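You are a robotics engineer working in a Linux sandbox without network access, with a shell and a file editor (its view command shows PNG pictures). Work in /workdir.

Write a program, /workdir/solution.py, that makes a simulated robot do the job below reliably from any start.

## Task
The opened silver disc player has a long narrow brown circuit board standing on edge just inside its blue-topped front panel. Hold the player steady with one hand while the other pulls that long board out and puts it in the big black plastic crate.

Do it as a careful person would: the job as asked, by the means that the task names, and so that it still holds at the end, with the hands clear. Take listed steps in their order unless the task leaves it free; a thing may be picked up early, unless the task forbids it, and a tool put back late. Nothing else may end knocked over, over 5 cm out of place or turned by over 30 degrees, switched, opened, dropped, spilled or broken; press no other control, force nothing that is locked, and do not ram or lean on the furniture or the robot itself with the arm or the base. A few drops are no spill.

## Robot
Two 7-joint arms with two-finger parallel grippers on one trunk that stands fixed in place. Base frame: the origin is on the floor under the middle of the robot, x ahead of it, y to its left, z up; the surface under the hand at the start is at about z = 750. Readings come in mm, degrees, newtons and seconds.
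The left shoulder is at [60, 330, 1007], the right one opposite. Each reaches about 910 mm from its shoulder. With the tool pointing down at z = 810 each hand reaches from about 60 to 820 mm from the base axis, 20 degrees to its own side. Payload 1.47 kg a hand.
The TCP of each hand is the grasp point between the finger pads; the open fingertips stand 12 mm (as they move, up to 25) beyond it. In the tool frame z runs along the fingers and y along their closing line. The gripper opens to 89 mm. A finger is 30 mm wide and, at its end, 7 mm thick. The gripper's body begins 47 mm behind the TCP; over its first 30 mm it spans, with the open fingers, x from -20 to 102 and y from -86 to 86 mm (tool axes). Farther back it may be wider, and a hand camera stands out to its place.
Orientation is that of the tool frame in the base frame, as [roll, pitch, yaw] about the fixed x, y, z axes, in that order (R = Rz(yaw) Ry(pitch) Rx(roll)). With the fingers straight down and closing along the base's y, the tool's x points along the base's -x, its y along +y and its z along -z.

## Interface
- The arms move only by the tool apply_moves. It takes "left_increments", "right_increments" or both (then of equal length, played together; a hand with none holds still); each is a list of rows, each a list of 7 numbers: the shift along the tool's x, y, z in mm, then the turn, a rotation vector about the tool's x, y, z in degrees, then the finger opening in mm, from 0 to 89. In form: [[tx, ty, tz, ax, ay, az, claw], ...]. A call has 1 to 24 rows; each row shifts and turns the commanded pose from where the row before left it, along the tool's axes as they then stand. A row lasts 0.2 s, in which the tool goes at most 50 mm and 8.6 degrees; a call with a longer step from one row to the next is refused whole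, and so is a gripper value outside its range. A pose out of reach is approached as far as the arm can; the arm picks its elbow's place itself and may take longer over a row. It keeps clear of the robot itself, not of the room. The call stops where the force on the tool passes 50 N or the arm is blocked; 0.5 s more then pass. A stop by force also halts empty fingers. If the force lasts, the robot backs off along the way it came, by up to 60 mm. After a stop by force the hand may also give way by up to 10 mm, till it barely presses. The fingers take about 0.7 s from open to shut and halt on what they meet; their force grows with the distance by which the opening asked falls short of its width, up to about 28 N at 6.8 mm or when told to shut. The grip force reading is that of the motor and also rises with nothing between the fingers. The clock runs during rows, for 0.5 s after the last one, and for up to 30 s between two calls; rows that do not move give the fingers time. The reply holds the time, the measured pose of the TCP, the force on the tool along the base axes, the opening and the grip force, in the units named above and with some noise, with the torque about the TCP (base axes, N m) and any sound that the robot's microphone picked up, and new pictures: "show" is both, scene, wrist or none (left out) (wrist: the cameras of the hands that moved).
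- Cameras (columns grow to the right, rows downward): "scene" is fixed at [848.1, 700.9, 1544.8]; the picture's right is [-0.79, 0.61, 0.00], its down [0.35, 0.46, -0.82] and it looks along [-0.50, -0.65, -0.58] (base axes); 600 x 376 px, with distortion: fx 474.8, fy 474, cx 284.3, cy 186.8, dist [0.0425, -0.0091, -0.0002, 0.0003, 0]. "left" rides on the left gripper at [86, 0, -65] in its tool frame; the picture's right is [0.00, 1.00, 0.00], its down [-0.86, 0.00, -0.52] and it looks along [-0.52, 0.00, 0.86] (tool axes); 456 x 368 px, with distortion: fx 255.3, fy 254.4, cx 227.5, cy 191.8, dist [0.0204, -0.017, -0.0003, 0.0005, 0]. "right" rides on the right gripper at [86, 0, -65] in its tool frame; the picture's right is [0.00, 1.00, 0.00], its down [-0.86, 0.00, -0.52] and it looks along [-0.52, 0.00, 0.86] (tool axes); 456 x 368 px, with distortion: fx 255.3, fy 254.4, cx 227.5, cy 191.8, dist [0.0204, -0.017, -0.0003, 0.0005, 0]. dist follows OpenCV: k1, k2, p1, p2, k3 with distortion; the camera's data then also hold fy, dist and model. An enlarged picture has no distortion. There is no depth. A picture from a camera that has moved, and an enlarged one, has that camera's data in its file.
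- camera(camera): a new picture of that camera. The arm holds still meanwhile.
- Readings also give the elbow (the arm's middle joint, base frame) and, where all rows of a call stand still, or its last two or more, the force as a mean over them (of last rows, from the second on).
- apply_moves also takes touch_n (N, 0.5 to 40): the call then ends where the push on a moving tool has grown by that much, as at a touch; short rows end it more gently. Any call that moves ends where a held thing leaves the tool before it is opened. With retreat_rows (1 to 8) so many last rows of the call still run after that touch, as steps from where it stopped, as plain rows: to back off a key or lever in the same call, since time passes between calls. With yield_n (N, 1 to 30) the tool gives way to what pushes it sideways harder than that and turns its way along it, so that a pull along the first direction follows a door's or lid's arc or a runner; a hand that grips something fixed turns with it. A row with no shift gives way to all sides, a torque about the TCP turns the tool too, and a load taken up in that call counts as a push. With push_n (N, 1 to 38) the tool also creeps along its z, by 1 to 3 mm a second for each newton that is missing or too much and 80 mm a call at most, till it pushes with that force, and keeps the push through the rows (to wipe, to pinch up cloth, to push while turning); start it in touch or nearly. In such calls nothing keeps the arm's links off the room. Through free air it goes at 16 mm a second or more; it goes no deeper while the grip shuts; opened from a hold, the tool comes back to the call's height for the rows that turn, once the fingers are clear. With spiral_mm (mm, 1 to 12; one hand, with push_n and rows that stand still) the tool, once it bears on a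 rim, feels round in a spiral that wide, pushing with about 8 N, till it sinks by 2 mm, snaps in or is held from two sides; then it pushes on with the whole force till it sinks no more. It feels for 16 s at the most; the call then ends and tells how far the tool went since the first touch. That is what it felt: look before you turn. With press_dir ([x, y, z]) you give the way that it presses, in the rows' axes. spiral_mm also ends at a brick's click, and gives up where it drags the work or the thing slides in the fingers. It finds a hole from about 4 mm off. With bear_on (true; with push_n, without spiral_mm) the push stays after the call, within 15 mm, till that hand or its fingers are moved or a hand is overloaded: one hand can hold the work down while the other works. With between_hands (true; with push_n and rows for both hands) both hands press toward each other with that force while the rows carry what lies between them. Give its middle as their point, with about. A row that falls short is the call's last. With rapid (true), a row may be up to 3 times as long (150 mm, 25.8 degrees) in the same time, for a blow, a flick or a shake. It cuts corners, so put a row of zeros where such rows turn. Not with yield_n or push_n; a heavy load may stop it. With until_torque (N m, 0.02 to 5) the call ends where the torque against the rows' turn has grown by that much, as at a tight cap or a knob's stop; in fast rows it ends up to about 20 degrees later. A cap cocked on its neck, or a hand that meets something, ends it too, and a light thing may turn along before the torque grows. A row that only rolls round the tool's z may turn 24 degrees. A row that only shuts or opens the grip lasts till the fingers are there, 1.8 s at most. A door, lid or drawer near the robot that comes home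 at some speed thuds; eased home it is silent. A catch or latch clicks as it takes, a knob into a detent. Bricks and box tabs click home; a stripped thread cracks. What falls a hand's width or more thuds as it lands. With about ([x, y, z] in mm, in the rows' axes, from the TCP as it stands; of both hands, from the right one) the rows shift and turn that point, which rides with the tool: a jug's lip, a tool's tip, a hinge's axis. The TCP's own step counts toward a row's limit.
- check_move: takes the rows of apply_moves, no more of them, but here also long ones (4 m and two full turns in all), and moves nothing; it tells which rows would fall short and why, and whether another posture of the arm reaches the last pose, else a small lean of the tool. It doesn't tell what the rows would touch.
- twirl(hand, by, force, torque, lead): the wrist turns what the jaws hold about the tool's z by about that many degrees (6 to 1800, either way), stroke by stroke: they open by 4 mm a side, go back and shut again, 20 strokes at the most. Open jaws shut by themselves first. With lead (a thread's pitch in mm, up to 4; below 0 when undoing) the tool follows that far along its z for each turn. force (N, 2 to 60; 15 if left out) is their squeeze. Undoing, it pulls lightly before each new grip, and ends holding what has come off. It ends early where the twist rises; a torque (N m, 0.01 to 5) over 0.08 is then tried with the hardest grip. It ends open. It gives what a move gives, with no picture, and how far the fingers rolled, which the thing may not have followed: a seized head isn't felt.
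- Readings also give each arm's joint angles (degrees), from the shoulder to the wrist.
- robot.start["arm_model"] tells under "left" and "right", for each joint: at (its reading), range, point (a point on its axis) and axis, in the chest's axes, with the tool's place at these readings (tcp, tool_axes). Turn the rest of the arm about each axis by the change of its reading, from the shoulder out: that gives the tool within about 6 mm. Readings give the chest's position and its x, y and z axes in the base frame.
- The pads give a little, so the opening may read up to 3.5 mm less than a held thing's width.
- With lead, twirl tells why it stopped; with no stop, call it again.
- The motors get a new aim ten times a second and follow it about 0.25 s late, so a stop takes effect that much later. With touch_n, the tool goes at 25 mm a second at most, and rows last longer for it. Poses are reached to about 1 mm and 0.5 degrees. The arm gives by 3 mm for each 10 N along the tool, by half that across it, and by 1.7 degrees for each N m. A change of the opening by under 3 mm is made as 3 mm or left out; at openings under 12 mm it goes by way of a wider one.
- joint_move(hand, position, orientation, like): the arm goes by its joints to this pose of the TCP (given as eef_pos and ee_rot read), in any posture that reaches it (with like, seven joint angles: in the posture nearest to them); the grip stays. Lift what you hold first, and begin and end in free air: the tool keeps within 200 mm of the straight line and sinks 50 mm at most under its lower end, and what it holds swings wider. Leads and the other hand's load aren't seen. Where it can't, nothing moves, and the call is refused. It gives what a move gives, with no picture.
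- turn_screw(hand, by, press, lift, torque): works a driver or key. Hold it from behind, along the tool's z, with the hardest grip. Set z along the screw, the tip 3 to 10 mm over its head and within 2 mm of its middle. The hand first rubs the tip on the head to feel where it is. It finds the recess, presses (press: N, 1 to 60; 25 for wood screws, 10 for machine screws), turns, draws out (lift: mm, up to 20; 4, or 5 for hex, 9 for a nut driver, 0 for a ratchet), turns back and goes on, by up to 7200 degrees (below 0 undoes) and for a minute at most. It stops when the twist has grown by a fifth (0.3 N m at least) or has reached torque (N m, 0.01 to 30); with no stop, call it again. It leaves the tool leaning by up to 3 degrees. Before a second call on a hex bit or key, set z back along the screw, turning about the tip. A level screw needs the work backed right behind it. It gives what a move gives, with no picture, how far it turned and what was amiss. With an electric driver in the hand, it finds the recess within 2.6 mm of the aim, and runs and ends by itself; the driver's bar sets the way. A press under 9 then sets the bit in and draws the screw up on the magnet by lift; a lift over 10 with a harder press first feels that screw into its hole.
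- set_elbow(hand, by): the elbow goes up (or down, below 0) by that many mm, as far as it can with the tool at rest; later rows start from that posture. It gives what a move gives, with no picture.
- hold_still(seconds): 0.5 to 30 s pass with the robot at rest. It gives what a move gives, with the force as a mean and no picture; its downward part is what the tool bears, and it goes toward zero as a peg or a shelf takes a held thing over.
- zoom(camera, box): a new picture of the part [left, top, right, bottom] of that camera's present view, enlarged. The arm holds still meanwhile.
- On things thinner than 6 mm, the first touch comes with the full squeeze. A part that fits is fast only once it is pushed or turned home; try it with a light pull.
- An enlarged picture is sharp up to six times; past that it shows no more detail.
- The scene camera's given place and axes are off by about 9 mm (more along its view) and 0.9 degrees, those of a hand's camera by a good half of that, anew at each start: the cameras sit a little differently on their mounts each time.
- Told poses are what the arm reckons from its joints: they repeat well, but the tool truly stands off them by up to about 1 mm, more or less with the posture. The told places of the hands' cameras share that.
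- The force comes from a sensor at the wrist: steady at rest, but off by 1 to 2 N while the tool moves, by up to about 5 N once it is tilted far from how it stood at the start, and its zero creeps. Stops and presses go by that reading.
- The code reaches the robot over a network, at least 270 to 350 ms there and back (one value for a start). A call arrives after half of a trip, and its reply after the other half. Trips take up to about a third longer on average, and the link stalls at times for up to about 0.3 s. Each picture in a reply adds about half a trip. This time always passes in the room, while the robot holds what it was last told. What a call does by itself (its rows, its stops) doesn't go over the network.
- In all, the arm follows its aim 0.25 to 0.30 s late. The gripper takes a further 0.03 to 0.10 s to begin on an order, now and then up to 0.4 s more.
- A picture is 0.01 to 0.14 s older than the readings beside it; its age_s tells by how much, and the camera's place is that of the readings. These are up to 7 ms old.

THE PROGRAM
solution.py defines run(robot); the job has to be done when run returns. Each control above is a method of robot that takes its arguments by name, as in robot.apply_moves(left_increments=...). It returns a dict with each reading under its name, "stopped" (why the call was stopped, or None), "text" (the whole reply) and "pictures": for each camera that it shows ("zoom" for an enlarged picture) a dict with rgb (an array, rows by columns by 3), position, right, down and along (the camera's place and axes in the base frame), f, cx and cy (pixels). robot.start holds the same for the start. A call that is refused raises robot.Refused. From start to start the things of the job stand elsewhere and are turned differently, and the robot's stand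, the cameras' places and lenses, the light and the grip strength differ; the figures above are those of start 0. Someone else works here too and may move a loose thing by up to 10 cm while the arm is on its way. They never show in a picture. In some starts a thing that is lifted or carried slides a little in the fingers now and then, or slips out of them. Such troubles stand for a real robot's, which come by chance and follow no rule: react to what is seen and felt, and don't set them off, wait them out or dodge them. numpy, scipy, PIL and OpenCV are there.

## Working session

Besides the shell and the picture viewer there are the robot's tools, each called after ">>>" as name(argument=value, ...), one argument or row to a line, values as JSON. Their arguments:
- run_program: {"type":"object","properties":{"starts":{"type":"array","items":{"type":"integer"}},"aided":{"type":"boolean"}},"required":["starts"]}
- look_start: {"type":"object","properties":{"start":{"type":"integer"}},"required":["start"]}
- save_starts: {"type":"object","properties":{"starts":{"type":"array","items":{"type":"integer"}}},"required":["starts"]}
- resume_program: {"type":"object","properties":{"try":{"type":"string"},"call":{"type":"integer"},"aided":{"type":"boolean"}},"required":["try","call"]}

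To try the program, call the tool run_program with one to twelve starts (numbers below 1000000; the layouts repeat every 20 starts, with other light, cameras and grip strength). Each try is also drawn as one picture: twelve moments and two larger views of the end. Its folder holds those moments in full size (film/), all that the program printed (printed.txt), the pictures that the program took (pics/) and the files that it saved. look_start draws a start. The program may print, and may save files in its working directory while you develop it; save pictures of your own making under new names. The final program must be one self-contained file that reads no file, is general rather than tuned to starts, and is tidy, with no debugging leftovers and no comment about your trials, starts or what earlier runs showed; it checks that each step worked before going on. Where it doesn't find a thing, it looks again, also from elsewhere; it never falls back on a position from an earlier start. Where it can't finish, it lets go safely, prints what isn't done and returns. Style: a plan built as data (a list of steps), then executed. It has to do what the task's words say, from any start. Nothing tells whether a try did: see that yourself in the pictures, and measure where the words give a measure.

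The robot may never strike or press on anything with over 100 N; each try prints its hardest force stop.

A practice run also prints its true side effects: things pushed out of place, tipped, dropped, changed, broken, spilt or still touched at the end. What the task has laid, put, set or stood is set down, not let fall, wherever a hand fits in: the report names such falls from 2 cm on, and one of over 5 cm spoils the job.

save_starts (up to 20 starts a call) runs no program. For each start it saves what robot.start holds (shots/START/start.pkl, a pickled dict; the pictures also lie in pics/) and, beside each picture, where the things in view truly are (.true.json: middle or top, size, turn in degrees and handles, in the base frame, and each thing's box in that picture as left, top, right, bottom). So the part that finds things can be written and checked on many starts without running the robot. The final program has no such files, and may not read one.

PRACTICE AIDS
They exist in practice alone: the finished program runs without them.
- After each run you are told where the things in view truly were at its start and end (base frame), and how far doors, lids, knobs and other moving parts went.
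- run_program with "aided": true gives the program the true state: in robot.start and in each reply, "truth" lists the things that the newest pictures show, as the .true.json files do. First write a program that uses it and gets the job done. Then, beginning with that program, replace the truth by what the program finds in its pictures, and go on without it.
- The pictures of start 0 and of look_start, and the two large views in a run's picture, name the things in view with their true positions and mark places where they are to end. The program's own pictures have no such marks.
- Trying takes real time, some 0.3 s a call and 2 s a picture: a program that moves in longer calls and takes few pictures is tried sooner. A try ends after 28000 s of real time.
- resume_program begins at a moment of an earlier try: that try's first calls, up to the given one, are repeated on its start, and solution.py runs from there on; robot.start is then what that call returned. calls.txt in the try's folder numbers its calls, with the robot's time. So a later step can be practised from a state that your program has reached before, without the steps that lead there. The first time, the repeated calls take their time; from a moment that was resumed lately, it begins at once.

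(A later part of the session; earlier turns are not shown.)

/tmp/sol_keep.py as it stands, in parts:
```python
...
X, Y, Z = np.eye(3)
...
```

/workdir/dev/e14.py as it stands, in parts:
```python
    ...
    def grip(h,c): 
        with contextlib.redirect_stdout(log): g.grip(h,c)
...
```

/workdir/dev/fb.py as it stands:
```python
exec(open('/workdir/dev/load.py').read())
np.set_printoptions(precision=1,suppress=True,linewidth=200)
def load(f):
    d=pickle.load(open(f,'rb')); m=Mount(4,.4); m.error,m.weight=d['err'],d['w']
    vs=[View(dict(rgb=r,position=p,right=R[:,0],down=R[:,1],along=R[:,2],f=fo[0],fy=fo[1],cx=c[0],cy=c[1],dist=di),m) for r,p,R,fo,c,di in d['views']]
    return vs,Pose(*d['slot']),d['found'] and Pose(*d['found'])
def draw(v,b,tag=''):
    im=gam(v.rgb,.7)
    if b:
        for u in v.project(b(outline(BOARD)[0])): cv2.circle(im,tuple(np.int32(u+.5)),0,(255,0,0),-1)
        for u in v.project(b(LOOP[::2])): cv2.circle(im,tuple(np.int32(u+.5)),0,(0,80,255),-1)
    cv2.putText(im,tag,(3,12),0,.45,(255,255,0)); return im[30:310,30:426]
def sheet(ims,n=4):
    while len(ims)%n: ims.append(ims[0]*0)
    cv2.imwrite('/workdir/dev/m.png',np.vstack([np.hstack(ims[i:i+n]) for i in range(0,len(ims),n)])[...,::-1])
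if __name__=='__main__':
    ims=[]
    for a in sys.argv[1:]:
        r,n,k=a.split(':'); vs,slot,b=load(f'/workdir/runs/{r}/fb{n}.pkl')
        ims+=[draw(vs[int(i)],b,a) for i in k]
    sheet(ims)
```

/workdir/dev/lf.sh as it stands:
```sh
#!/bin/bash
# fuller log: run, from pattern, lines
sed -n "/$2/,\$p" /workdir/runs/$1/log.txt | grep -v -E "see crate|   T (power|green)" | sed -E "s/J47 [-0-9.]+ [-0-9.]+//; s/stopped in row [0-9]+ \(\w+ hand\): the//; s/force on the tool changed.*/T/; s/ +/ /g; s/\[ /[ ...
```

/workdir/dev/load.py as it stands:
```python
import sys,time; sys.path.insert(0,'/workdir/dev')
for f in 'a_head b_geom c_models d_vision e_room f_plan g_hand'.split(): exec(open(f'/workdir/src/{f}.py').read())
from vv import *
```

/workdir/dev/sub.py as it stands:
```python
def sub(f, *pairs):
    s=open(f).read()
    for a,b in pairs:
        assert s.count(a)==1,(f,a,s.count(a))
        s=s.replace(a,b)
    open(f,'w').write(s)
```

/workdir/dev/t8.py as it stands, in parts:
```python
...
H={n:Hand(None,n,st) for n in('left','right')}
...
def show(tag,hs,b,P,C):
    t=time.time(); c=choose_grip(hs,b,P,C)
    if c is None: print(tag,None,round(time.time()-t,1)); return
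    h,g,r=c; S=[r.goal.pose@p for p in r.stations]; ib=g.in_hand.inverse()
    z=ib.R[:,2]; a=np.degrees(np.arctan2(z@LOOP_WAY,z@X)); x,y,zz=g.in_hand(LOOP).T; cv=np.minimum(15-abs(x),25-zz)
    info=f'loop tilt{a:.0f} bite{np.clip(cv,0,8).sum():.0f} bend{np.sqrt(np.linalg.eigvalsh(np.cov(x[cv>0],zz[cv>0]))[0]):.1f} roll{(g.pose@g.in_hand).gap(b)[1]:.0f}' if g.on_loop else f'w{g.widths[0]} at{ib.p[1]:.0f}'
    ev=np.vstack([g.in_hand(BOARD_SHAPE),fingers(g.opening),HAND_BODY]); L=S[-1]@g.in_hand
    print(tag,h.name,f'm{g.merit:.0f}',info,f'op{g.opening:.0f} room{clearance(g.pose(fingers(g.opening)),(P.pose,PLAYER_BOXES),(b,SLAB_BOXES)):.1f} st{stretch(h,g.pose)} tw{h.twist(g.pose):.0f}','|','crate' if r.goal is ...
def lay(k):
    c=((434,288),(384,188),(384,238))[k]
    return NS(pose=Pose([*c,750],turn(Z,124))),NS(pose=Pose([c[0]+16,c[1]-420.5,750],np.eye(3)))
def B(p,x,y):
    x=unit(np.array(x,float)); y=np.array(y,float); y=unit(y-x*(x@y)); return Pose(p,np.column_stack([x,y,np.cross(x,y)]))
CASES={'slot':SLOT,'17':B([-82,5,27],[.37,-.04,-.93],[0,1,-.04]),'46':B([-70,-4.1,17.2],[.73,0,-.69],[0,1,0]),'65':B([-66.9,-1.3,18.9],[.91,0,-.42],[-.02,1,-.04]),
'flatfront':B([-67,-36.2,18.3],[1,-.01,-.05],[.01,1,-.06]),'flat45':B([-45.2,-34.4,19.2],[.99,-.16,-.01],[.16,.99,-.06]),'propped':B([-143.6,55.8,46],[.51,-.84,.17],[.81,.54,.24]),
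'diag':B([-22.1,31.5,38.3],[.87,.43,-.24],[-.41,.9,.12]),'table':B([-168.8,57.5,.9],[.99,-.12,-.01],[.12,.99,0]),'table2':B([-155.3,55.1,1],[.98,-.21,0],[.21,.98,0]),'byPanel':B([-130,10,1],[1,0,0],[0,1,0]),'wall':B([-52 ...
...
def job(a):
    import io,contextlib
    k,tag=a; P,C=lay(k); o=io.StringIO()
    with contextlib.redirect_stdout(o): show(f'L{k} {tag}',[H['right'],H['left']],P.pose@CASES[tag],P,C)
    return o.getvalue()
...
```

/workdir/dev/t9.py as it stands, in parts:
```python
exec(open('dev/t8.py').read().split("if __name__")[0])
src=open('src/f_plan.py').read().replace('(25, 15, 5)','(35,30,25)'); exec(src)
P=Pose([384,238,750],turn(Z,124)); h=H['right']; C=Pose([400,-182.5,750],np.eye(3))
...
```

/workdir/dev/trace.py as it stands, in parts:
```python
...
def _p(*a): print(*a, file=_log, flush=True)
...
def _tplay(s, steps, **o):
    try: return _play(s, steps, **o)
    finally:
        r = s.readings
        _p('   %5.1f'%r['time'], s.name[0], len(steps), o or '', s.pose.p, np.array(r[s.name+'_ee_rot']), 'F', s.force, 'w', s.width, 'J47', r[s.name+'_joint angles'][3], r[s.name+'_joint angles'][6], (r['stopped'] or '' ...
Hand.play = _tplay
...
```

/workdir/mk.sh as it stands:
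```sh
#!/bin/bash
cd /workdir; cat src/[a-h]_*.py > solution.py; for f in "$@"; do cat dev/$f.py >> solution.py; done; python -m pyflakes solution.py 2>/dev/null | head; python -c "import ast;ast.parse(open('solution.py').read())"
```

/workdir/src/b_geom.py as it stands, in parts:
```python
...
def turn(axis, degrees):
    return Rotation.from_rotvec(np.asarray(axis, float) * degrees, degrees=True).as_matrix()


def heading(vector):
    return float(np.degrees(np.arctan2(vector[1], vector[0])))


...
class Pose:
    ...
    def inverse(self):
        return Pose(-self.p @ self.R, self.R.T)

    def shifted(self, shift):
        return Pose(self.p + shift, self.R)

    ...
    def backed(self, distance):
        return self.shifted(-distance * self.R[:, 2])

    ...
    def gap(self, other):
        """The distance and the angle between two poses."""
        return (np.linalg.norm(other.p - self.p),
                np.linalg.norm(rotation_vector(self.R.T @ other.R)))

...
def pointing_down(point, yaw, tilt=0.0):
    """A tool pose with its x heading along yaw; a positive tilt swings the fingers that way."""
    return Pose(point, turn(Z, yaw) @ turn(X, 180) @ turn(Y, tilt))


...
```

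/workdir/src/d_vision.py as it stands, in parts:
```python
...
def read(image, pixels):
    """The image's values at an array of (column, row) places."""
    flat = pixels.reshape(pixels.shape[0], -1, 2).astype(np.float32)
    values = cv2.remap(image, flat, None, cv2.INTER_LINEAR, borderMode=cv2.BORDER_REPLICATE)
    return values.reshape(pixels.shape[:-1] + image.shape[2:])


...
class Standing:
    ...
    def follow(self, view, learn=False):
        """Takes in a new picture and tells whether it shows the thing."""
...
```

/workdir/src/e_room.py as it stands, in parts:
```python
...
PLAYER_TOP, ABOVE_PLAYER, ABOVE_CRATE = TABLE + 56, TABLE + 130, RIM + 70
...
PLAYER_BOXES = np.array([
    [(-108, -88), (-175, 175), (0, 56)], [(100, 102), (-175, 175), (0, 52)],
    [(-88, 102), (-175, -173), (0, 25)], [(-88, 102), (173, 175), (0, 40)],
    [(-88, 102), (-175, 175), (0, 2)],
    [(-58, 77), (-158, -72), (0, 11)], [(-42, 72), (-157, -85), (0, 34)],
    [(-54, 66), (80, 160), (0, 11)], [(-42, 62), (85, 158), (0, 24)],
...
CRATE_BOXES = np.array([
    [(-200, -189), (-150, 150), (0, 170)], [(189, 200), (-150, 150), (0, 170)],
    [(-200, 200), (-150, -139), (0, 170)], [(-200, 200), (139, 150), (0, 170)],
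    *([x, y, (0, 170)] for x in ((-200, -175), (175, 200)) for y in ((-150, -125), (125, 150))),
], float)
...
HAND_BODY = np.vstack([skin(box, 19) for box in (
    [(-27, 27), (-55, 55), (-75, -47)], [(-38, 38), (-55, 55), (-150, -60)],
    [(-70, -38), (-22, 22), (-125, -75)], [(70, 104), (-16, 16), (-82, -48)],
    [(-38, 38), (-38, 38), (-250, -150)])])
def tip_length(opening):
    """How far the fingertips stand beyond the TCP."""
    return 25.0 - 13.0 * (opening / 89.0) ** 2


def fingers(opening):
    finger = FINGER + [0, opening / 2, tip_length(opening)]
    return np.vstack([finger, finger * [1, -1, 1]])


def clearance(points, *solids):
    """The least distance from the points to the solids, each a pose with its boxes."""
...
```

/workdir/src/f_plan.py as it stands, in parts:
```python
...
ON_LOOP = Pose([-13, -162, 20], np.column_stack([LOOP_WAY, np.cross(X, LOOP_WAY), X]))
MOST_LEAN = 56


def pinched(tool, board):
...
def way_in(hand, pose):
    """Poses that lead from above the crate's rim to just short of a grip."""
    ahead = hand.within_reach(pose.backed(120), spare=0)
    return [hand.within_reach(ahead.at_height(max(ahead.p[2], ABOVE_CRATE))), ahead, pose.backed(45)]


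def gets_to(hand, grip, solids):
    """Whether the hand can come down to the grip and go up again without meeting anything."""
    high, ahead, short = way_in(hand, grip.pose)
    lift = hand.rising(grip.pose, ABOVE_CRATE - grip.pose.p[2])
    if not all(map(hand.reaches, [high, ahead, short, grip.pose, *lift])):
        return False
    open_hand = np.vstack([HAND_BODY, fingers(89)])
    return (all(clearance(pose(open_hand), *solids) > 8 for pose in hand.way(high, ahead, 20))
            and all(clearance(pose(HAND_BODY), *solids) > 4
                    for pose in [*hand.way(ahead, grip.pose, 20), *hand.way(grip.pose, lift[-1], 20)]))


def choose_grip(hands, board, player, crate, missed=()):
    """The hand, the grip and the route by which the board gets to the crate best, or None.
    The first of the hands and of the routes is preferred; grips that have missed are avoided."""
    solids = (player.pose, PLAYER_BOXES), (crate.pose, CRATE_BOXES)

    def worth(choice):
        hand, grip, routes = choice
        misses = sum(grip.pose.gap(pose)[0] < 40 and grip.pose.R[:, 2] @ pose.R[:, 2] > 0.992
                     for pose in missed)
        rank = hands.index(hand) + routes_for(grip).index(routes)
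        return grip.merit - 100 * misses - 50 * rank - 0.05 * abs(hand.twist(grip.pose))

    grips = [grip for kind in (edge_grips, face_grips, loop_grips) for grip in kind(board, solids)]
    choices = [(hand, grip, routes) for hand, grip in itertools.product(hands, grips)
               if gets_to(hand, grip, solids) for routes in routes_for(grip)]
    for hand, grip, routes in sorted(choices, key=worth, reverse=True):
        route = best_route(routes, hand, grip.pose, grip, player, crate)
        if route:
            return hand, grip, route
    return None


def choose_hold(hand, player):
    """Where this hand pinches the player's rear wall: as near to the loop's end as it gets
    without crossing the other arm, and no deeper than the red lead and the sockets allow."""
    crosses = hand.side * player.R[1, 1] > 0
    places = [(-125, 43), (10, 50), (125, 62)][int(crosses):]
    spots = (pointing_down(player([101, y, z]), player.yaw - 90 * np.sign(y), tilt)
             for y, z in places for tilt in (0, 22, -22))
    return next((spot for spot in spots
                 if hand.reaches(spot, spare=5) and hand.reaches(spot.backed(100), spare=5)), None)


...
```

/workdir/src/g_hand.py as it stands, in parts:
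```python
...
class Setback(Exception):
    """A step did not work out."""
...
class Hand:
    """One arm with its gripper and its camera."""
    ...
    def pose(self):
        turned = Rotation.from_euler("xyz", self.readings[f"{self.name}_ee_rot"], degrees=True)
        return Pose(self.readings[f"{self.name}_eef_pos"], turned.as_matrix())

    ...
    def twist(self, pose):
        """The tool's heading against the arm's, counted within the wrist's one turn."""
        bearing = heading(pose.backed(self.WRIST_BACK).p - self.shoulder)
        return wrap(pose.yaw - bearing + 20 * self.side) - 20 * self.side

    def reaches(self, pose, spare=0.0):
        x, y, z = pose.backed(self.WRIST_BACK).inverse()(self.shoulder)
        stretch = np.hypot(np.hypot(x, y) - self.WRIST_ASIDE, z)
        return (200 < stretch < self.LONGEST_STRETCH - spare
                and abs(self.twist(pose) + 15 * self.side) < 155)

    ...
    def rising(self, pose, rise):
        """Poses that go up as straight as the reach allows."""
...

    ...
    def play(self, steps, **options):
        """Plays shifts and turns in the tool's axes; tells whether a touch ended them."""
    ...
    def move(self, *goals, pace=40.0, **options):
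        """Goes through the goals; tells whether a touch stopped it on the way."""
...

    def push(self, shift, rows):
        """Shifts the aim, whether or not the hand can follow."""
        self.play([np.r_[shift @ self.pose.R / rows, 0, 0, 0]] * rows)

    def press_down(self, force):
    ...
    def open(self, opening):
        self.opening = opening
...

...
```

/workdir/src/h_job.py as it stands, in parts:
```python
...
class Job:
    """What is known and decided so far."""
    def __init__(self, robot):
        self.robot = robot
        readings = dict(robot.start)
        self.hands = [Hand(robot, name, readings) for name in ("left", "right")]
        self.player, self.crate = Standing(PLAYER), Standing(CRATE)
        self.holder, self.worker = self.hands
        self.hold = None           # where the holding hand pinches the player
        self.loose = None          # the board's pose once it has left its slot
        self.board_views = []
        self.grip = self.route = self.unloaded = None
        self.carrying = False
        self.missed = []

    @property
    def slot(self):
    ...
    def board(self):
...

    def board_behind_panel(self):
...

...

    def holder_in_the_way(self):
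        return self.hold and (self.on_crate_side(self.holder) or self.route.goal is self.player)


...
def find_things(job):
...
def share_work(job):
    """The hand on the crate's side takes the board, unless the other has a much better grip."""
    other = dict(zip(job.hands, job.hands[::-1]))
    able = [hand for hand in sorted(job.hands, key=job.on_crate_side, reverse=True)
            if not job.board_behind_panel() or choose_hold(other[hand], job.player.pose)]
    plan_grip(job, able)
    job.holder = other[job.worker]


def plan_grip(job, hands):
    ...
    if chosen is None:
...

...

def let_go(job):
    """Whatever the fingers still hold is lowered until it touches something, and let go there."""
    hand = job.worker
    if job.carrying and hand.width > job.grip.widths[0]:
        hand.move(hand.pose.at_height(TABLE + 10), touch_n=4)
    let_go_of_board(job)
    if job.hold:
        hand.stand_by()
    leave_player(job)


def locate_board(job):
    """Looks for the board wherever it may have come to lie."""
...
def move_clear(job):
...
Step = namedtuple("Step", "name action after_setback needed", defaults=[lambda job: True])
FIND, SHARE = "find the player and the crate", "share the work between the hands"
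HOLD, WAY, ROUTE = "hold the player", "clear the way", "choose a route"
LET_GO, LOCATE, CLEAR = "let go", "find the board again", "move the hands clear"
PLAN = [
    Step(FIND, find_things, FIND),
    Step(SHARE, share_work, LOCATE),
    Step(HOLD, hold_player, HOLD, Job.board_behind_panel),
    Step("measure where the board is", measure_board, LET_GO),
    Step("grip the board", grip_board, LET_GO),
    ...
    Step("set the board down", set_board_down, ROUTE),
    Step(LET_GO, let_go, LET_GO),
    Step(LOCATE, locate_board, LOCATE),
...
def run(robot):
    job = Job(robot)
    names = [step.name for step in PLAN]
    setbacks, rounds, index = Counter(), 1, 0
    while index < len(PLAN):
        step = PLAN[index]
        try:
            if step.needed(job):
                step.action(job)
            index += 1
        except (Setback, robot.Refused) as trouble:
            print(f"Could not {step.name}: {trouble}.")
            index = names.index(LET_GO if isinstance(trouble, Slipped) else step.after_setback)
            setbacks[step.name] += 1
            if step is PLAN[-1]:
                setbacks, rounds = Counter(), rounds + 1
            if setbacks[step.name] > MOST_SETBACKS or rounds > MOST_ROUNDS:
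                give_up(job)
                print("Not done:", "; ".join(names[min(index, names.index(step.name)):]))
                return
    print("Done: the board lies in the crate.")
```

View /workdir/dev/m.png

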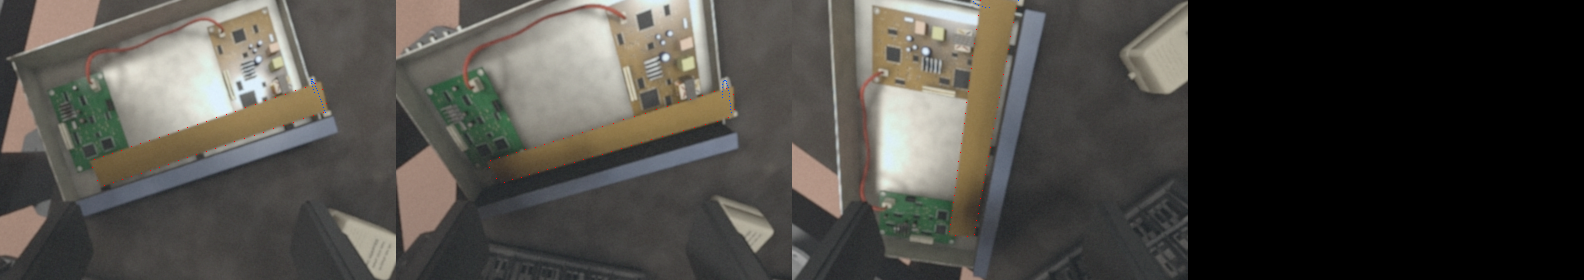

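```bash
cd /workdir && cat > /tmp/e.py <<'EOF'
exec(open('/workdir/dev/sub.py').read())
sub('src/f_plan.py',
('''def gets_to(hand, grip, solids):
    """Whether the hand can come down to the grip and go up again without meeting anything."""
    high, ahead, short = way_in(hand, grip.pose)
    lift = hand.rising(grip.pose, ABOVE_CRATE - grip.pose.p[2])
    if not all(map(hand.reaches, [high, ahead, short, grip.pose, *lift])):
        return False
''','''def gets_to(hand, goal, solids):
    """Whether the hand can come down to that pose and go up again without meeting anything."""
    high, ahead, short = way_in(hand, goal)
    lift = hand.rising(goal, ABOVE_CRATE - goal.p[2])
    if not all(map(hand.reaches, [high, ahead, short, goal, *lift])):
        return False
'''),
('''for pose in [*hand.way(ahead, grip.pose, 20), *hand.way(grip.pose, lift[-1], 20)]))''',
 '''for pose in [*hand.way(ahead, goal, 20), *hand.way(goal, lift[-1], 20)]))'''),
('''if gets_to(hand, grip, solids) for routes''','''if gets_to(hand, grip.pose, solids) for routes'''),
('''def choose_hold(hand, player):''','''def choose_slide(hands, board, player, crate, tried):
    """The hand, and the poses from which and to which its fingertips drag a board that lies
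    about flat, so that a grip has the most room there; or None."""
    solids = (player.pose, PLAYER_BOXES), (crate.pose, CRATE_BOXES)
    lengthwise, gripping = heading(board.R[:, 1]), np.vstack([HAND_BODY, fingers(49)])
    slides = []
    for along, yaw, way in itertools.product(range(-120, 121, 30), (0, 180), range(0, 360, 90)):
        middle = pointing_down(board(along * Y), lengthwise + yaw).backed(tip_length(NEARLY_SHUT))
        start, end = (middle.shifted(far * turn(Z, lengthwise + way) @ X) for far in (3, 27))
        if min(clearance(pose(fingers(NEARLY_SHUT)), *solids) for pose in (start, end)) > 1.5:
            repeats = sum(np.linalg.norm(end.p - earlier.p) < 15 for earlier in tried)
            merit = min(clearance(end(gripping), *solids), 20) - abs(along) / 30 - 30 * repeats
            slides.append((merit, start, end))
    slides.sort(key=lambda slide: -slide[0])
    return next(((hand, start, end) for (_, start, end), hand in itertools.product(slides, hands)
                 if gets_to(hand, start, solids) and hand.reaches(end)), None)


def choose_hold(hand, player):'''),
('''MOST_LEAN = 56
''','''MOST_LEAN = 56
NEARLY_SHUT = 4.0
'''))
sub('src/g_hand.py',
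('''    def push(self, shift, rows):
        """Shifts the aim, whether or not the hand can follow."""
        self.play([np.r_[shift @ self.pose.R / rows, 0, 0, 0]] * rows)
''','''    def push(self, shift, rows, **options):
        """Shifts the aim, whether or not the hand can follow."""
        self.play([np.r_[shift @ self.pose.R / rows, 0, 0, 0]] * rows, **options)
'''))
sub('src/h_job.py',
('''        self.holder, self.worker = self.hands
''','''        self.worker = self.hands[1]
'''),
('''        self.missed = []

''','''        self.missed = []           # grips that did not work out
        self.slid_to = []          # where the board has been dragged to

    def other(self, hand):
        return self.hands[hand is self.hands[0]]

    @property
    def holder(self):
        return self.other(self.worker)

'''),
('''    other = dict(zip(job.hands, job.hands[::-1]))
    able = [hand for hand in sorted(job.hands, key=job.on_crate_side, reverse=True)
            if not job.board_behind_panel() or choose_hold(other[hand], job.player.pose)]
    plan_grip(job, able)
    job.holder = other[job.worker]
''','''    job.grip = None
    able = [hand for hand in sorted(job.hands, key=job.on_crate_side, reverse=True)
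            if not job.board_behind_panel() or choose_hold(job.other(hand), job.player.pose)]
    plan_grip(job, able)
'''),
('''    def holder_in_the_way(self):''','''    def board_hemmed_in(self):
        return self.grip is None and abs(self.board.R[2, 2]) > 0.5

    def holder_in_the_way(self):'''),
('''def let_go(job):''','''def slide_board(job):
    """Drags a board that no grip fits round away from what it lies next to."""
    chosen = choose_slide(job.hands, job.board, job.player, job.crate, job.slid_to)
    if chosen is None:
        raise Setback("there is no room for a fingertip on it")
    job.worker, start, end = chosen
    job.slid_to.append(end)
    hand = job.worker
    hand.opening = NEARLY_SHUT
    hand.move(*way_in(hand, start))
    if not hand.move(start.shifted(-10 * Z), touch_n=2) or hand.pose.gap(start)[0] > 12:
        raise Setback("the fingertips did not come down on it")
    hand.push(end.p - start.p, 12, push_n=4)


def let_go(job):'''),
('''LET_GO, LOCATE, CLEAR = "let go", "find the board again", "move the hands clear"
''','''SLIDE, LET_GO = "slide the board to where it can be gripped", "let go"
LOCATE, CLEAR = "find the board again", "move the hands clear"
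'''),
('''    Step(SHARE, share_work, LOCATE),''','''    Step(SHARE, share_work, SLIDE),'''),
('''    Step(LET_GO, let_go, LET_GO),''','''    Step(SLIDE, slide_board, LET_GO, Job.board_hemmed_in),
    Step(LET_GO, let_go, LET_GO),'''),
('''                print("Not done:", "; ".join(names[min(index, names.index(step.name)):]))
''','''                print(f"Not done: could not {step.name}; the board may not be in the crate.")
'''))
EOF
python /tmp/e.py && ./mk.sh trace && sed -n 36,60p runs/047_start100/calls.txt | cut -c1-150; ls dev/*.py | tr '\n' ' '; cat dev/drop.py
```

```text
36 91.6 s apply_moves
37 93.4 s apply_moves
38 95.0 s apply_moves
39 96.6 s apply_moves
40 99.6 s apply_moves
41 104.2 s apply_moves
42 105.6 s set_elbow
43 107.6 s apply_moves
44 109.0 s apply_moves
45 110.0 s apply_moves
46 111.3 s set_elbow
47 113.1 s apply_moves
48 113.4 s camera
49 115.2 s apply_moves
50 115.5 s camera
51 118.5 s apply_moves
52 118.8 s camera
53 125.9 s apply_moves
54 127.0 s set_elbow
55 128.0 s apply_moves
56 129.1 s set_elbow
57 136.0 s apply_moves
58 137.1 s apply_moves
59 137.4 s camera
60 139.3 s apply_moves
dev/drop.py dev/e1.py dev/e10.py dev/e11.py dev/e12.py dev/e13.py dev/e14.py dev/e15.py dev/e16.py dev/e17.py dev/e2.py dev/e3.py dev/e4.py dev/e5.py dev/e6.py dev/e7.py dev/e8.py dev/e9.py dev/fb.py dev/lib.py dev/load.py dev/mm.py dev/montage.py dev/place.py dev/res.py dev/seed.py dev/sub.py dev/t1.py dev/t10.py dev/t11.py dev/t12.py dev/t13.py dev/t14.py dev/t15.py dev/t16.py dev/t17.py dev/t18.py dev/t19.py dev/t2.py dev/t20.py dev/t21.py dev/t22.py dev/t23.py dev/t24.py dev/t25.py dev/t26.py dev/t3.py dev/t4.py dev/t5.py dev/t6.py dev/t7.py dev/t8.py dev/t9.py dev/trace.py dev/tri.py dev/vv.py dev/wire.py dev/x1.py dev/x2.py 

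# ---- development: forced drops (aided runs only)
import os as _os
def _truth(job, tag):
    T = job.robot.camera(camera=job.worker.name).get('truth') or []
    for t in (T['things'] if isinstance(T, dict) else T):
        if 'panel b' in t['name']:
            pts = job.board(BOARD_SHAPE); loc = job.board.inverse()(pts); c = job.board((loc.min(0) + loc.max(0)) / 2)
            _p('   TRUE', tag, t['centre'], t['yaw'], t['tilt'], 'est', c, round(np.degrees(np.arccos(-job.board.R[2, 0]))))
        elif any(k in t['name'] for k in ('logic', 'supply', 'disc pl')): _p('   T', t['name'][:8], t['centre'], t.get('yaw'), t.get('tilt'))
_state = {'n': 0}
_move = Hand.move
def _dropmove(s, *goals, **o):
    job = _state.get('job')
    if job and job.carrying and s is job.worker and _state['n'] == 0:
        poses = [s.pose]
        for g in goals: poses += s.way(poses[-1], g, 5)
        for i, q in enumerate(poses[1:]):
            _state['d'] = _state.get('d', 12) + q.gap(poses[i])[0]
            if _state['d'] >= _state['at']:
                _state['n'] = 1; _move(s, q, **o); s.open(30); s.opening = 0; s.play(np.zeros((1, 6)))
                print('dropped at', round(_state['at']), s.pose.p)
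                raise Slipped('forced')
    return _move(s, *goals, **o)
Hand.move = _dropmove
def _wrap2(st):
    def act(job):
        if 'job' not in _state:
            _state['job'] = job
            k = int(sum(job.robot.start['left_eef_pos']) * 10 + sum(job.robot.start['right_eef_pos']) * 10)
            _state['at'] = np.random.default_rng(k + SEED).uniform(*RANGE)
        try: st.action(job)
        finally:
            if st.name == LOCATE: _truth(job, '')
    return st._replace(action=act)
PLAN = [_wrap2(st) for st in PLAN]
```

```bash
cd /workdir && cat > dev/x3.py <<'EOF'

# ---- development: begin with a loose board
def _first(job):
    find_things(job); job.worker = job.hands[0]; locate_board(job); move_clear(job)
PLAN[0] = PLAN[0]._replace(action=_first)
MOST_ROUNDS = 5
EOF
./mk.sh trace x3
cat > dev/t27.py <<'EOF'
exec(open('/workdir/dev/t8.py').read().split("if __name__")[0])
CASES['down']=B([-61.5,-25.5,24.3],[-1,-.01,-.05],[0,1,-.04]); CASES['down2']=B([-68,-5,20],[-1,-.01,-.05],[0,1,-.04]); CASES['down3']=B([-52,-25.5,24.3],[-1,-.01,-.05],[0,1,-.04])
CASES['panelout']=B([-128,10,1],[1,0,0],[0,1,0]); CASES['paneloutdown']=B([-128,10,11],[-1,0,0],[0,1,-.06])
for tag in sys.argv[1:]:
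  for k in range(3):
    P,C=lay(k); b=P.pose@CASES[tag]; show(f'L{k} {tag}',[H['right'],H['left']],b,P,C)
    t=time.time(); c=choose_slide([H['left'],H['right']],b,P,C,[])
    print('    slide',c and (c[0].name,P.pose.inverse()(c[1].p),P.pose.inverse()(c[2].p),round(c[0].twist(c[1]))),round(time.time()-t,1))
EOF
python dev/t27.py down down2 down3 panelout paneloutdown
```

```text
L0 down None 1.2
    slide ('left', array([-59., -25.,  49.]), array([-35., -25.,  49.]), -135) 0.3
L1 down None 1.2
    slide ('left', array([-59., -25.,  49.]), array([-35., -25.,  49.]), -121) 0.3
L2 down None 1.2
    slide ('left', array([-59., -25.,  49.]), array([-35., -25.,  49.]), -127) 0.3
L0 down2 None 1.2
    slide ('left', array([-65.,  -5.,  45.]), array([-41.,  -5.,  45.]), -133) 0.2
L1 down2 None 1.2
    slide ('left', array([-65.,  -5.,  45.]), array([-41.,  -5.,  45.]), -118) 0.2
L2 down2 None 1.2
    slide ('left', array([-65.,  -5.,  45.]), array([-41.,  -5.,  45.]), -124) 0.3
L0 down3 None 1.2
    slide ('left', array([-49., -25.,  49.]), array([-25., -25.,  49.]), -136) 0.2
L1 down3 None 1.2
    slide ('left', array([-49., -25.,  49.]), array([-25., -25.,  49.]), -121) 0.2
L2 down3 None 1.2
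    slide ('left', array([-49., -25.,  49.]), array([-25., -25.,  49.]), -128) 0.2
L0 panelout left m102 loop tilt-105 bite99 bend1.5 roll0 op14 room3.1 st595 tw127 | PLAYER tw69 st619 lean89 24 3s
    slide None 0.1
L1 panelout left m131 loop tilt-85 bite100 bend2.2 roll0 op14 room3.4 st608 tw130 | PLAYER tw79 st608 lean89 13 3s
    slide None 0.1
L2 panelout left m131 loop tilt-85 bite100 bend2.2 roll0 op14 room3.4 st603 tw126 | PLAYER tw76 st580 lean89 13 3s
    slide None 0.2
L0 paneloutdown None 0.9
    slide ('left', array([-131.,   10.,   36.]), array([-155.,   10.,   36.]), -126) 0.2
L1 paneloutdown None 0.9
    slide ('left', array([-131.,   10.,   36.]), array([-155.,   10.,   36.]), -113) 0.2
L2 paneloutdown None 0.9
    slide ('left', array([-131.,   10.,   36.]), array([-155.,   10.,   36.]), -118) 0.2
```

```bash
cd /workdir && cat > /tmp/e.py <<'EOF'
exec(open('/workdir/dev/sub.py').read())
sub('src/f_plan.py',
('''    lengthwise, gripping = heading(board.R[:, 1]), np.vstack([HAND_BODY, fingers(49)])
    slides = []
    for along, yaw, way in itertools.product(range(-120, 121, 30), (0, 180), range(0, 360, 90)):
        middle = pointing_down(board(along * Y), lengthwise + yaw).backed(tip_length(NEARLY_SHUT))
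        start, end = (middle.shifted(far * turn(Z, lengthwise + way) @ X) for far in (3, 27))
        if min(clearance(pose(fingers(NEARLY_SHUT)), *solids) for pose in (start, end)) > 1.5:
            repeats = sum(np.linalg.norm(end.p - earlier.p) < 15 for earlier in tried)
            merit = min(clearance(end(gripping), *solids), 20) - abs(along) / 30 - 30 * repeats
            slides.append((merit, start, end))
''','''    sides = heading(board.R[:, 1]) + np.arange(0, 360, 90)
    slides = []
    for along, yaw, way in itertools.product(range(-120, 121, 30), sides, sides):
        middle = pointing_down(board(along * Y), yaw).backed(tip_length(NEARLY_SHUT))
        start, end = (middle.shifted(far * turn(Z, way) @ X) for far in (3, 27))
        spare = min(clearance(pose(fingers(NEARLY_SHUT)), *solids) for pose in (start, end))
        if spare > 1.5:
            room = clearance(pointing_down(end.p, sides[0])(fingers(49)), *solids)
            repeats = sum(np.linalg.norm(end.p - earlier.p) < 15 for earlier in tried)
            merit = min(room, 20) + min(spare, 6) / 2 - abs(along) / 30 - 30 * repeats
            slides.append((merit, start, end))
'''))
EOF
python /tmp/e.py && ./mk.sh trace x3 && python dev/t27.py down down2 panelout paneloutdown | grep slide
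```

```text
    slide ('left', array([-59., -25.,  49.]), array([-35., -25.,  49.]), -135) 0.5
    slide ('left', array([-59., -25.,  49.]), array([-35., -25.,  49.]), -121) 0.5
    slide ('left', array([-59., -25.,  49.]), array([-35., -25.,  49.]), -127) 0.5
    slide ('left', array([-65.,  -5.,  45.]), array([-41.,  -5.,  45.]), -133) 0.5
    slide ('left', array([-65.,  -5.,  45.]), array([-41.,  -5.,  45.]), -118) 0.5
    slide ('left', array([-65.,  -5.,  45.]), array([-41.,  -5.,  45.]), -124) 0.5
    slide ('left', array([-131.,   10.,   26.]), array([-155.,   10.,   26.]), -36) 0.4
    slide ('left', array([-131.,   10.,   26.]), array([-155.,   10.,   26.]), -23) 0.4
    slide ('left', array([-131.,   10.,   26.]), array([-155.,   10.,   26.]), -28) 0.4
    slide ('left', array([-131.,   10.,   36.]), array([-155.,   10.,   36.]), -36) 0.4
    slide ('left', array([-131.,   10.,   36.]), array([-155.,   10.,   36.]), -23) 0.4
    slide ('left', array([-131.,   10.,   36.]), array([-155.,   10.,   36.]), -28) 0.4
```

>>> resume_program(
  try="047_start100",
  call=56,
)

```text
start 100: the program ran to its end; ended at 220 s after 48 calls; force stops 0; side effects: front board was dropped, not set down; long front panel board was let fall 13 cm into its place; picture: runs/048_start100/film.png
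truly, at the start (base frame, mm): opened disc player middle [434.0, 288.0, 778.0], turned 124.0 degrees; long front panel board middle [483.0, 230.0, 781.0], turned 124.0 degrees; plastic crate middle [450.0, -132.0, 835.0], turned -180.0 degrees
truly, at the end (base frame, mm): opened disc player middle [434.0, 289.0, 778.0], turned 124.0 degrees; long front panel board middle [493.0, 256.0, 763.0], turned 108.0 degrees; plastic crate middle [450.0, -132.0, 835.0], turned -180.0 degrees; power supply board middle [524.0, 361.0, 772.0], turned 124.0 degrees; video tape mechanism middle [783.0, 552.0, 807.0], turned 99.0 degrees; adapter cover middle [722.0, 166.0, 787.0], turned 85.0 degrees; wall adapter middle [715.0, 159.0, 761.0], turned 85.0 degrees; red wiring loom middle [385.0, 349.0, 772.0]; video recorder chassis middle [913.0, 572.0, 874.0], turned 99.0 degrees; tied cable bundle middle [440.0, 580.0, 756.0], turned 115.0 degrees; recorder main board middle [917.0, 569.0, 867.0], turned 99.0 degrees; slim hard drive middle [956.0, 229.0, 788.0], turned -133.0 degrees; dusty circuit board middle [440.0, -590.0, 757.0], turned 87.0 degrees; green logic board middle [331.0, 227.0, 766.0], turned 124.0 degrees; disc loader frame middle [971.0, 234.0, 765.0], turned -133.0 degrees; power cord connector middle [1022.0, 455.0, 789.0], turned 99.0 degrees
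truly, parts that move: fan rotor turns from 0 (shut) to 360 (open) degrees: 0 at the start, 0 to 0 on the way, 0 at the end
Could not grip the board: the left hand did not get where it was sent.
Could not let go: the left hand did not get where it was sent.
Could not let go: the left hand did not get where it was sent.
Could not let go: the left hand did not get where it was sent.
Could not let go: the left hand did not get where it was sent.
Could not let go: the left hand did not get where it was sent.
Could not let go and move clear: the left hand did not get where it was sent.
Not done: could not let go; the board may not be in the crate.
```

```bash
cd /workdir && dev/lf.sh 048_start100 "^find the pl" 60 190; grep -c . runs/048_start100/log.txt; sed -n '/^grip/,$p' runs/048_start100/log.txt | head -12 | cut -c1-260
```

```text
52
grip the board
   202.8 l 21  [644.6 399.1 909.4] [-145.6    9.1  133.2] F [0.2 0.2 0.1] w 88.8 J47 40.0 102.1  
   see disc player True (array([435.2, 288. , 749.8]), 124.2) 5 [ 3.1  8.1  0.6 -0.1 -0.  -0.1]
   205.4 l 3  [644.5 399.2 909.5] [-145.6    9.1  133.2] F [0.2 0.2 0.1] w 13.5 J47 40.2 102.0  
  !! Setback('the left hand did not get where it was sent')
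   grip left 105 [634.7 345.4 811.8] 14 disc player
let go
   207.6 l 4  [645.  400.1 911.7] [-145.6    9.1  133.2] F [0.3 0.2 0. ] w 13.5 J47 38.9 102.5  
  !! Setback('the left hand did not get where it was sent')
let go
   209.8 l 4  [644.6 401.  914. ] [-146.1    8.9  133.2] F [-0.1  0.   0. ] w 13.5 J47 39.7 102.0  
  !! Setback('the left hand did not get where it was sent')
```

View /workdir/runs/048_start100/film.png

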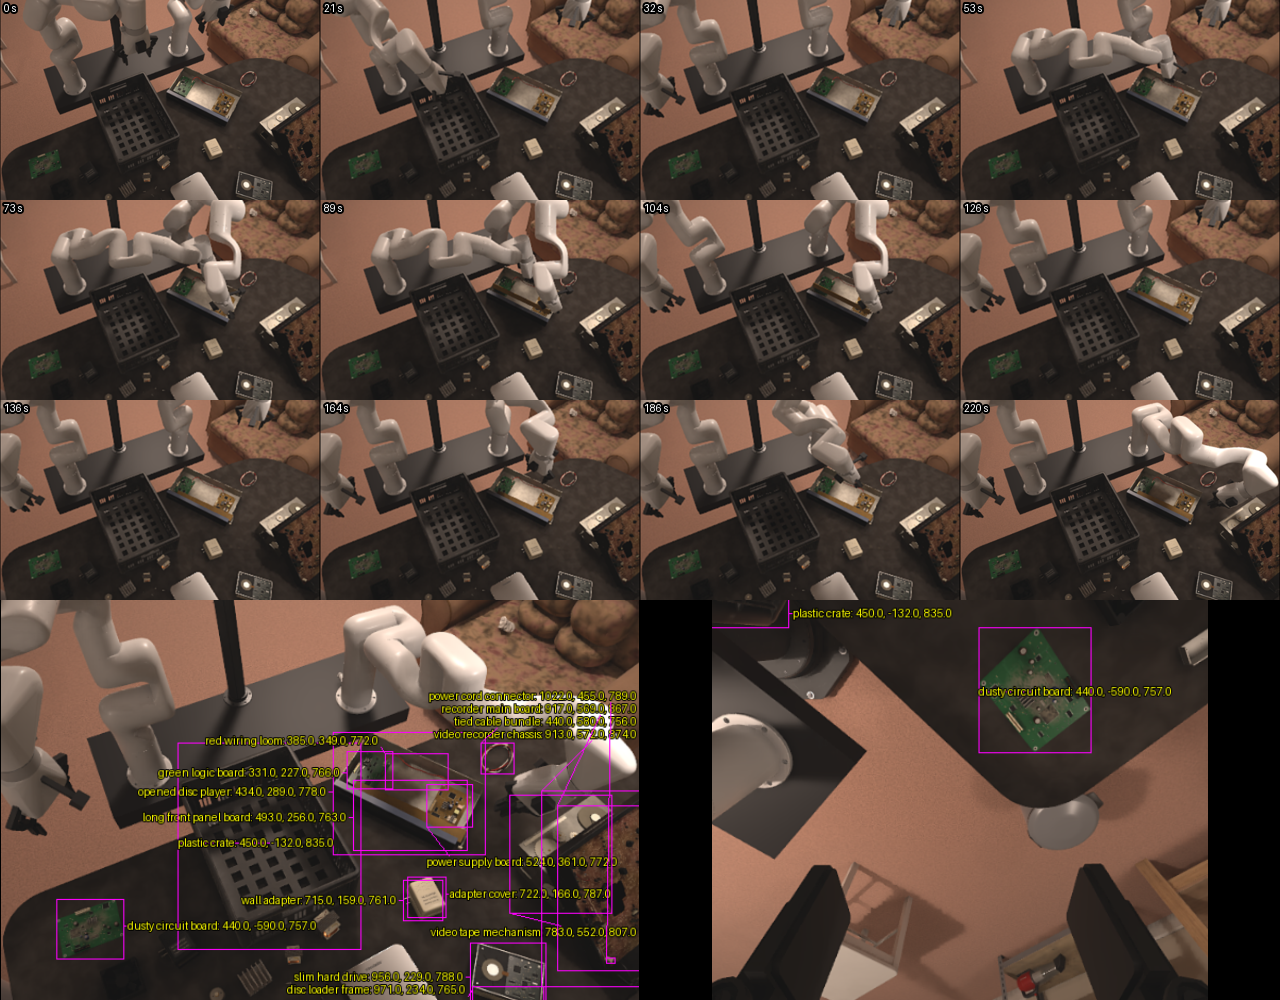

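```bash
cd /workdir && grep -v "see crate" runs/048_start100/log.txt | cut -c1-200 | head -48; cat runs/048_start100/calls.txt | sed -n 85,104p | tr '\n' ';'; python dev/fb.py 048_start100:1:012
```

```text
   see disc player True (array([418.4, 303.9, 750. ]), 124.1) 1 
   see disc player False (array([418.4, 303.9, 750. ]), 124.1) 1 
   see disc player False (array([418.4, 303.9, 750. ]), 124.1) 1 
   135.2 l 1  [ 349.9  519.6 1120.5] [179.8   0.1 -44.9] F [-0.1  0.1 -0.1] w 88.8 J47 115.2 -73.0  
   137.9 r 1  [ 350.4 -520.1 1120.3] [179.8   0.   45.3] F [ 0.1  0.1 -0.1] w 88.8 J47 115.3 -68.6  
   142.6 r 10  [ 444.9 -135.4 1101.6] [180. -26.  60.] F [ 0.5 -0.8  0. ] w 88.8 J47 126.7 -49.2  
   147.3 r 10  [ 349.7 -518.2 1120.3] [-179.8    0.    44.7] F [ 0.4  0.1 -0.1] w 88.8 J47 115.2 -68.0  
   150.4 l 6  [ 414.8  312.2 1101.3] [-179.8  -25.7  -59.7] F [-0.6  0.7  0.2] w 88.8 J47 130.4 -73.8  
   see disc player True (array([442.6, 282.7, 750. ]), 124.2) 1 
   154.0 l 6  [ 350.1  519.5 1119.6] [-179.9   -0.2  -45.1] F [-0.1  0.2 -0.1] w 88.8 J47 115.5 -72.9  
   161.6 l 24  [ 501.4  187.6 1017. ] [-179.7  -27.9  104.8] F [-0.2  0.  -0.9] w 88.8 J47 94.6 113.0  
   163.6 l 4  [ 474.1  291.6 1004.9] [179.7  -2.9 104.6] F [-0.1 -0.4  0.1] w 88.8 J47 121.8 96.2  
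   166.7 l 9  [ 535.1  253.  1011.5] [-179.7   -8.8   44.4] F [-0.3  0.2 -0.2] w 88.8 J47 114.1 55.7  
   see disc player True (array([431.1, 293.3, 750. ]), 124.1) 1 
   board [490.5 251.9 773. ] in player [-67.6 -25.9  23.1] x [1.0, 0.01, 0.05] y [-0.0, 1.0, -0.04] [49, 45, 51]
   173.8 l 14  [ 349.7  520.1 1119. ] [-179.7   -0.2  -44.9] F [ 0.1  0.  -0.1] w 88.8 J47 116.0 -80.4  
   176.7 r 1  [ 349.4 -520.7 1120.4] [179.7  -0.2  45.2] F [-0.1 -0.1  0. ] w 88.8 J47 115.4 -68.7  
share the work between the hands
measure where the board is
   187.4 l 25  [ 498.2  225.8 1025.6] [-179.8  -28.   109.2] F [ 0.2 -0.6 -0.8] w 88.8 J47 95.4 95.3  
   189.7 l 4  [ 462.5  329.  1012.4] [-180.    -2.8  109.8] F [-0.2  0.1 -0.1] w 88.8 J47 120.9 78.2  
   192.9 l 10  [ 531.4  291.2 1019.7] [179.9  -9.1  44.2] F [-0.3  0.2  0. ] w 88.8 J47 115.0 30.4  
   see disc player True (array([430.6, 292.4, 750. ]), 124.2) 2 
   see disc player True (array([430.9, 287.9, 749.5]), 124.2) 3 
   see disc player True (array([435.3, 287.7, 749.5]), 124.2) 4 
grip the board
   202.8 l 21  [644.6 399.1 909.4] [-145.6    9.1  133.2] F [0.2 0.2 0.1] w 88.8 J47 40.0 102.1  
   see disc player True (array([435.2, 288. , 749.8]), 124.2) 5 [ 3.1  8.1  0.6 -0.1 -0.  -0.1]
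   205.4 l 3  [644.5 399.2 909.5] [-145.6    9.1  133.2] F [0.2 0.2 0.1] w 13.5 J47 40.2 102.0  
  !! Setback('the left hand did not get where it was sent')
   grip left 105 [634.7 345.4 811.8] 14 disc player
let go
   207.6 l 4  [645.  400.1 911.7] [-145.6    9.1  133.2] F [0.3 0.2 0. ] w 13.5 J47 38.9 102.5  
  !! Setback('the left hand did not get where it was sent')
let go
   209.8 l 4  [644.6 401.  914. ] [-146.1    8.9  133.2] F [-0.1  0.   0. ] w 13.5 J47 39.7 102.0  
  !! Setback('the left hand did not get where it was sent')
let go
   212.1 l 4  [645.3 401.8 916.1] [-146.1    8.9  133.1] F [0.  0.2 0. ] w 13.5 J47 38.5 102.6  
  !! Setback('the left hand did not get where it was sent')
let go
   214.4 l 4  [644.3 402.8 918.4] [-146.3    9.4  133.2] F [-0.1  0.4 -0.3] w 13.5 J47 40.0 101.6  
  !! Setback('the left hand did not get where it was sent')
let go
   216.7 l 4  [644.2 404.  920.7] [-146.3    9.4  133.1] F [0.1 0.3 0. ] w 13.5 J47 39.3 101.9  
  !! Setback('the left hand did not get where it was sent')
   218.9 l 4  [644.1 404.8 923. ] [-146.8    9.2  133.1] F [0.1 0.2 0.1] w 13.5 J47 39.8 101.6  
85 189.7 s apply_moves;86 190.0 s camera;87 192.9 s apply_moves;88 193.2 s camera;89 202.8 s apply_moves;90 203.1 s camera;91 205.4 s apply_moves;92 206.6 s set_elbow;93 207.6 s apply_moves;94 208.8 s set_elbow;95 209.8 s apply_moves;96 211.0 s set_elbow;97 212.1 s apply_moves;98 213.3 s set_elbow;99 214.4 s apply_moves;100 215.7 s set_elbow;101 216.7 s apply_moves;102 217.9 s set_elbow;103 218.9 s apply_moves;104 220.1 s set_elbow;
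```

View /workdir/dev/m.png

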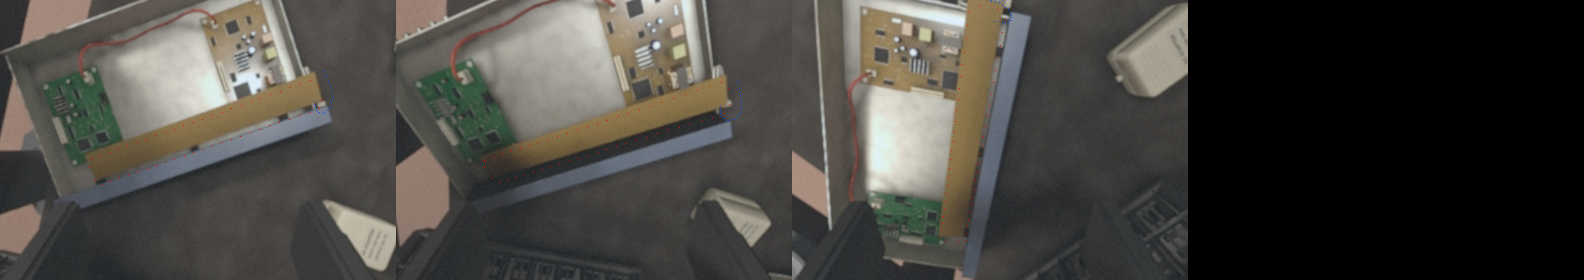

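```bash
cd /workdir && cat > dev/x4.py <<'EOF'

def run(robot):
    np.set_printoptions(precision=1, suppress=True, linewidth=200)
    import pickle
    st = dict(pickle.load(open('/workdir/shots/0/start.pkl', 'rb'))) if 'arm_model' not in robot.start else {}
    r = robot.hold_still(seconds=0.5); st.update(robot.start); st.update(r)
    h = Hand(robot, 'left', st)
    def stretch(pose):
        x,y,z=pose.backed(247).inverse()(h.shoulder); return round(np.hypot(np.hypot(x,y)-76,z))
    print(r['left_joint angles'], r['left_elbow'], stretch(h.pose), stretch(h.pose.backed(-75)), stretch(h.pose.backed(25)), h.shoulder, [j for j in st['arm_model']['left']['range']])
    for rows in ([[0,0,1,0,0,0,14],[0,0,37,0,0,0,14],[0,0,37,0,0,0,14]], [[0,0,-8,0,0,0,14]]*3, [[*(-10*X@h.pose.R),0,0,0,14]]*5, [[*(10*Z@h.pose.R),0,0,0,14]]*5):
        print(robot.check_move(left_increments=[list(map(float,x)) for x in rows])['text'][:600])
    r = robot.apply_moves(left_increments=[[0,0,1,0,0,0,14],[0,0,37,0,0,0,14],[0,0,37,0,0,0,14]])
    print(r['text'][:900])
EOF
./mk.sh x4
```

```text
(no output)
```

>>> resume_program(
  try="048_start100",
  call=90,
)

```text
start 100: the program ran to its end; ended at 208 s after 6 calls; force stops 0; side effects: front board was dropped, not set down; long front panel board was let fall 13 cm into its place; picture: runs/049_start100/film.png
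truly, at the start (base frame, mm): opened disc player middle [434.0, 288.0, 778.0], turned 124.0 degrees; long front panel board middle [483.0, 230.0, 781.0], turned 124.0 degrees; plastic crate middle [450.0, -132.0, 835.0], turned -180.0 degrees
truly, at the end (base frame, mm): opened disc player middle [434.0, 289.0, 778.0], turned 124.0 degrees; long front panel board middle [493.0, 256.0, 763.0], turned 108.0 degrees; plastic crate middle [450.0, -132.0, 835.0], turned -180.0 degrees; power supply board middle [524.0, 361.0, 772.0], turned 124.0 degrees; adapter cover middle [722.0, 166.0, 787.0], turned 85.0 degrees; video tape mechanism middle [783.0, 552.0, 807.0], turned 99.0 degrees; wall adapter middle [715.0, 159.0, 761.0], turned 85.0 degrees; red wiring loom middle [385.0, 349.0, 772.0]; tied cable bundle middle [440.0, 580.0, 756.0], turned 115.0 degrees; green logic board middle [331.0, 227.0, 766.0], turned 124.0 degrees; video recorder chassis middle [913.0, 572.0, 874.0], turned 99.0 degrees; slim hard drive middle [956.0, 229.0, 788.0], turned -133.0 degrees; disc loader frame middle [971.0, 234.0, 765.0], turned -133.0 degrees; recorder main board middle [917.0, 569.0, 867.0], turned 99.0 degrees; dusty circuit board middle [440.0, -590.0, 757.0], turned 87.0 degrees; power cord connector middle [1022.0, 455.0, 789.0], turned 99.0 degrees
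truly, parts that move: fan rotor turns from 0 (shut) to 360 (open) degrees: 0 at the start, 0 to 0 on the way, 0 at the end
[-175.0, -77.2, 87.6, 40.2, 99.5, 133.8, 102.0] [349.0, 357.0, 1074.1] 636 594 652 [  59.9  330.2 1007. ] [[-175.0, 175.0], [-116.0, 118.0], [-175.0, 175.0], [-3.0, 181.0], [-175.0, 175.0], [-95.0, 178.0], [-175.0, 175.0]]
every row is in reach
left hand would fall short: row 1, 2, 3 (row 1: joint 1 at its end (1 is at the shoulder); short by 9.0 mm and 0.0 degrees; no clear posture reaches the last pose from here; it does with the tool turned by [10.0, -11.0, 2.0] degrees about the base axes)
every row is in reach
left hand would fall short: row 1, 3, 5 (row 1: joint 1 at its end (1 is at the shoulder); short by 10.0 mm and 0.0 degrees; no clear posture reaches the last pose from here; it does with the tool turned by [10.0, -11.0, 2.0] degrees about the base axes)
time: 208.1
left_eef_pos: [622.7, 364.9, 848.4]
left_ee_rot: [-145.4, 8.8, 132.9]
left_force: [0.1, 0.2, 0.1]
left_moment: [-0.03, 0.01, 0.01]
left_gripper_width: 13.5
left_gripper_force: 0.1
left_joint angles: [-158.9, -83.0, 86.2, 63.1, 95.3, 131.0, 91.8]
left_elbow: [350.1, 274.8, 1045.9]
right_eef_pos: [349.6, -520.8, 1120.2]
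right_ee_rot: [179.7, -0.2, 45.2]
right_force: [0.3, -0.1, 0.1]
right_moment: [0.01, 0.05, 0.0]
right_gripper_width: 88.8
right_gripper_force: 0.1
right_joint angles: [-4.5, -27.0, -21.2, 115.4, -9.3, 89.7, -68.7]
right_elbow: [-31.0, -341.9, 1289.8]
left joints allow a turn about the tool's z of: [270.0, -80.0]
chest position: [-0.1, 0.2, 1007.0]
chest axes: [[1.0, 0.0, 0.0], [0.0, 1.0, 0.0], [0.0, 0.0, 1.0]]
```

```bash
cd /workdir && python - <<'EOF'
exec(open('/workdir/dev/sub.py').read())
sub('dev/trace.py',("'J47', r[s.name+'_joint angles'][3], r[s.name+'_joint angles'][6],","'J', [round(a) for a in r[s.name+'_joint angles']],"))
s=open('dev/trace.py').read()+'''
_re = Hand.raise_elbow
def _tre(s):
    _re(s); _p('      elbow', s.name[0], [round(a) for a in s.readings[s.name+'_joint angles']], s.readings[s.name+'_elbow'])
Hand.raise_elbow = _tre
'''
open('dev/trace.py','w').write(s)
sub('dev/lf.sh',("s/J47 [-0-9.]+ [-0-9.]+//;","s/J47 [-0-9.]+ [-0-9.]+//; s/, /,/g;"))
EOF
./mk.sh trace x3
```

```text
(no output)
```

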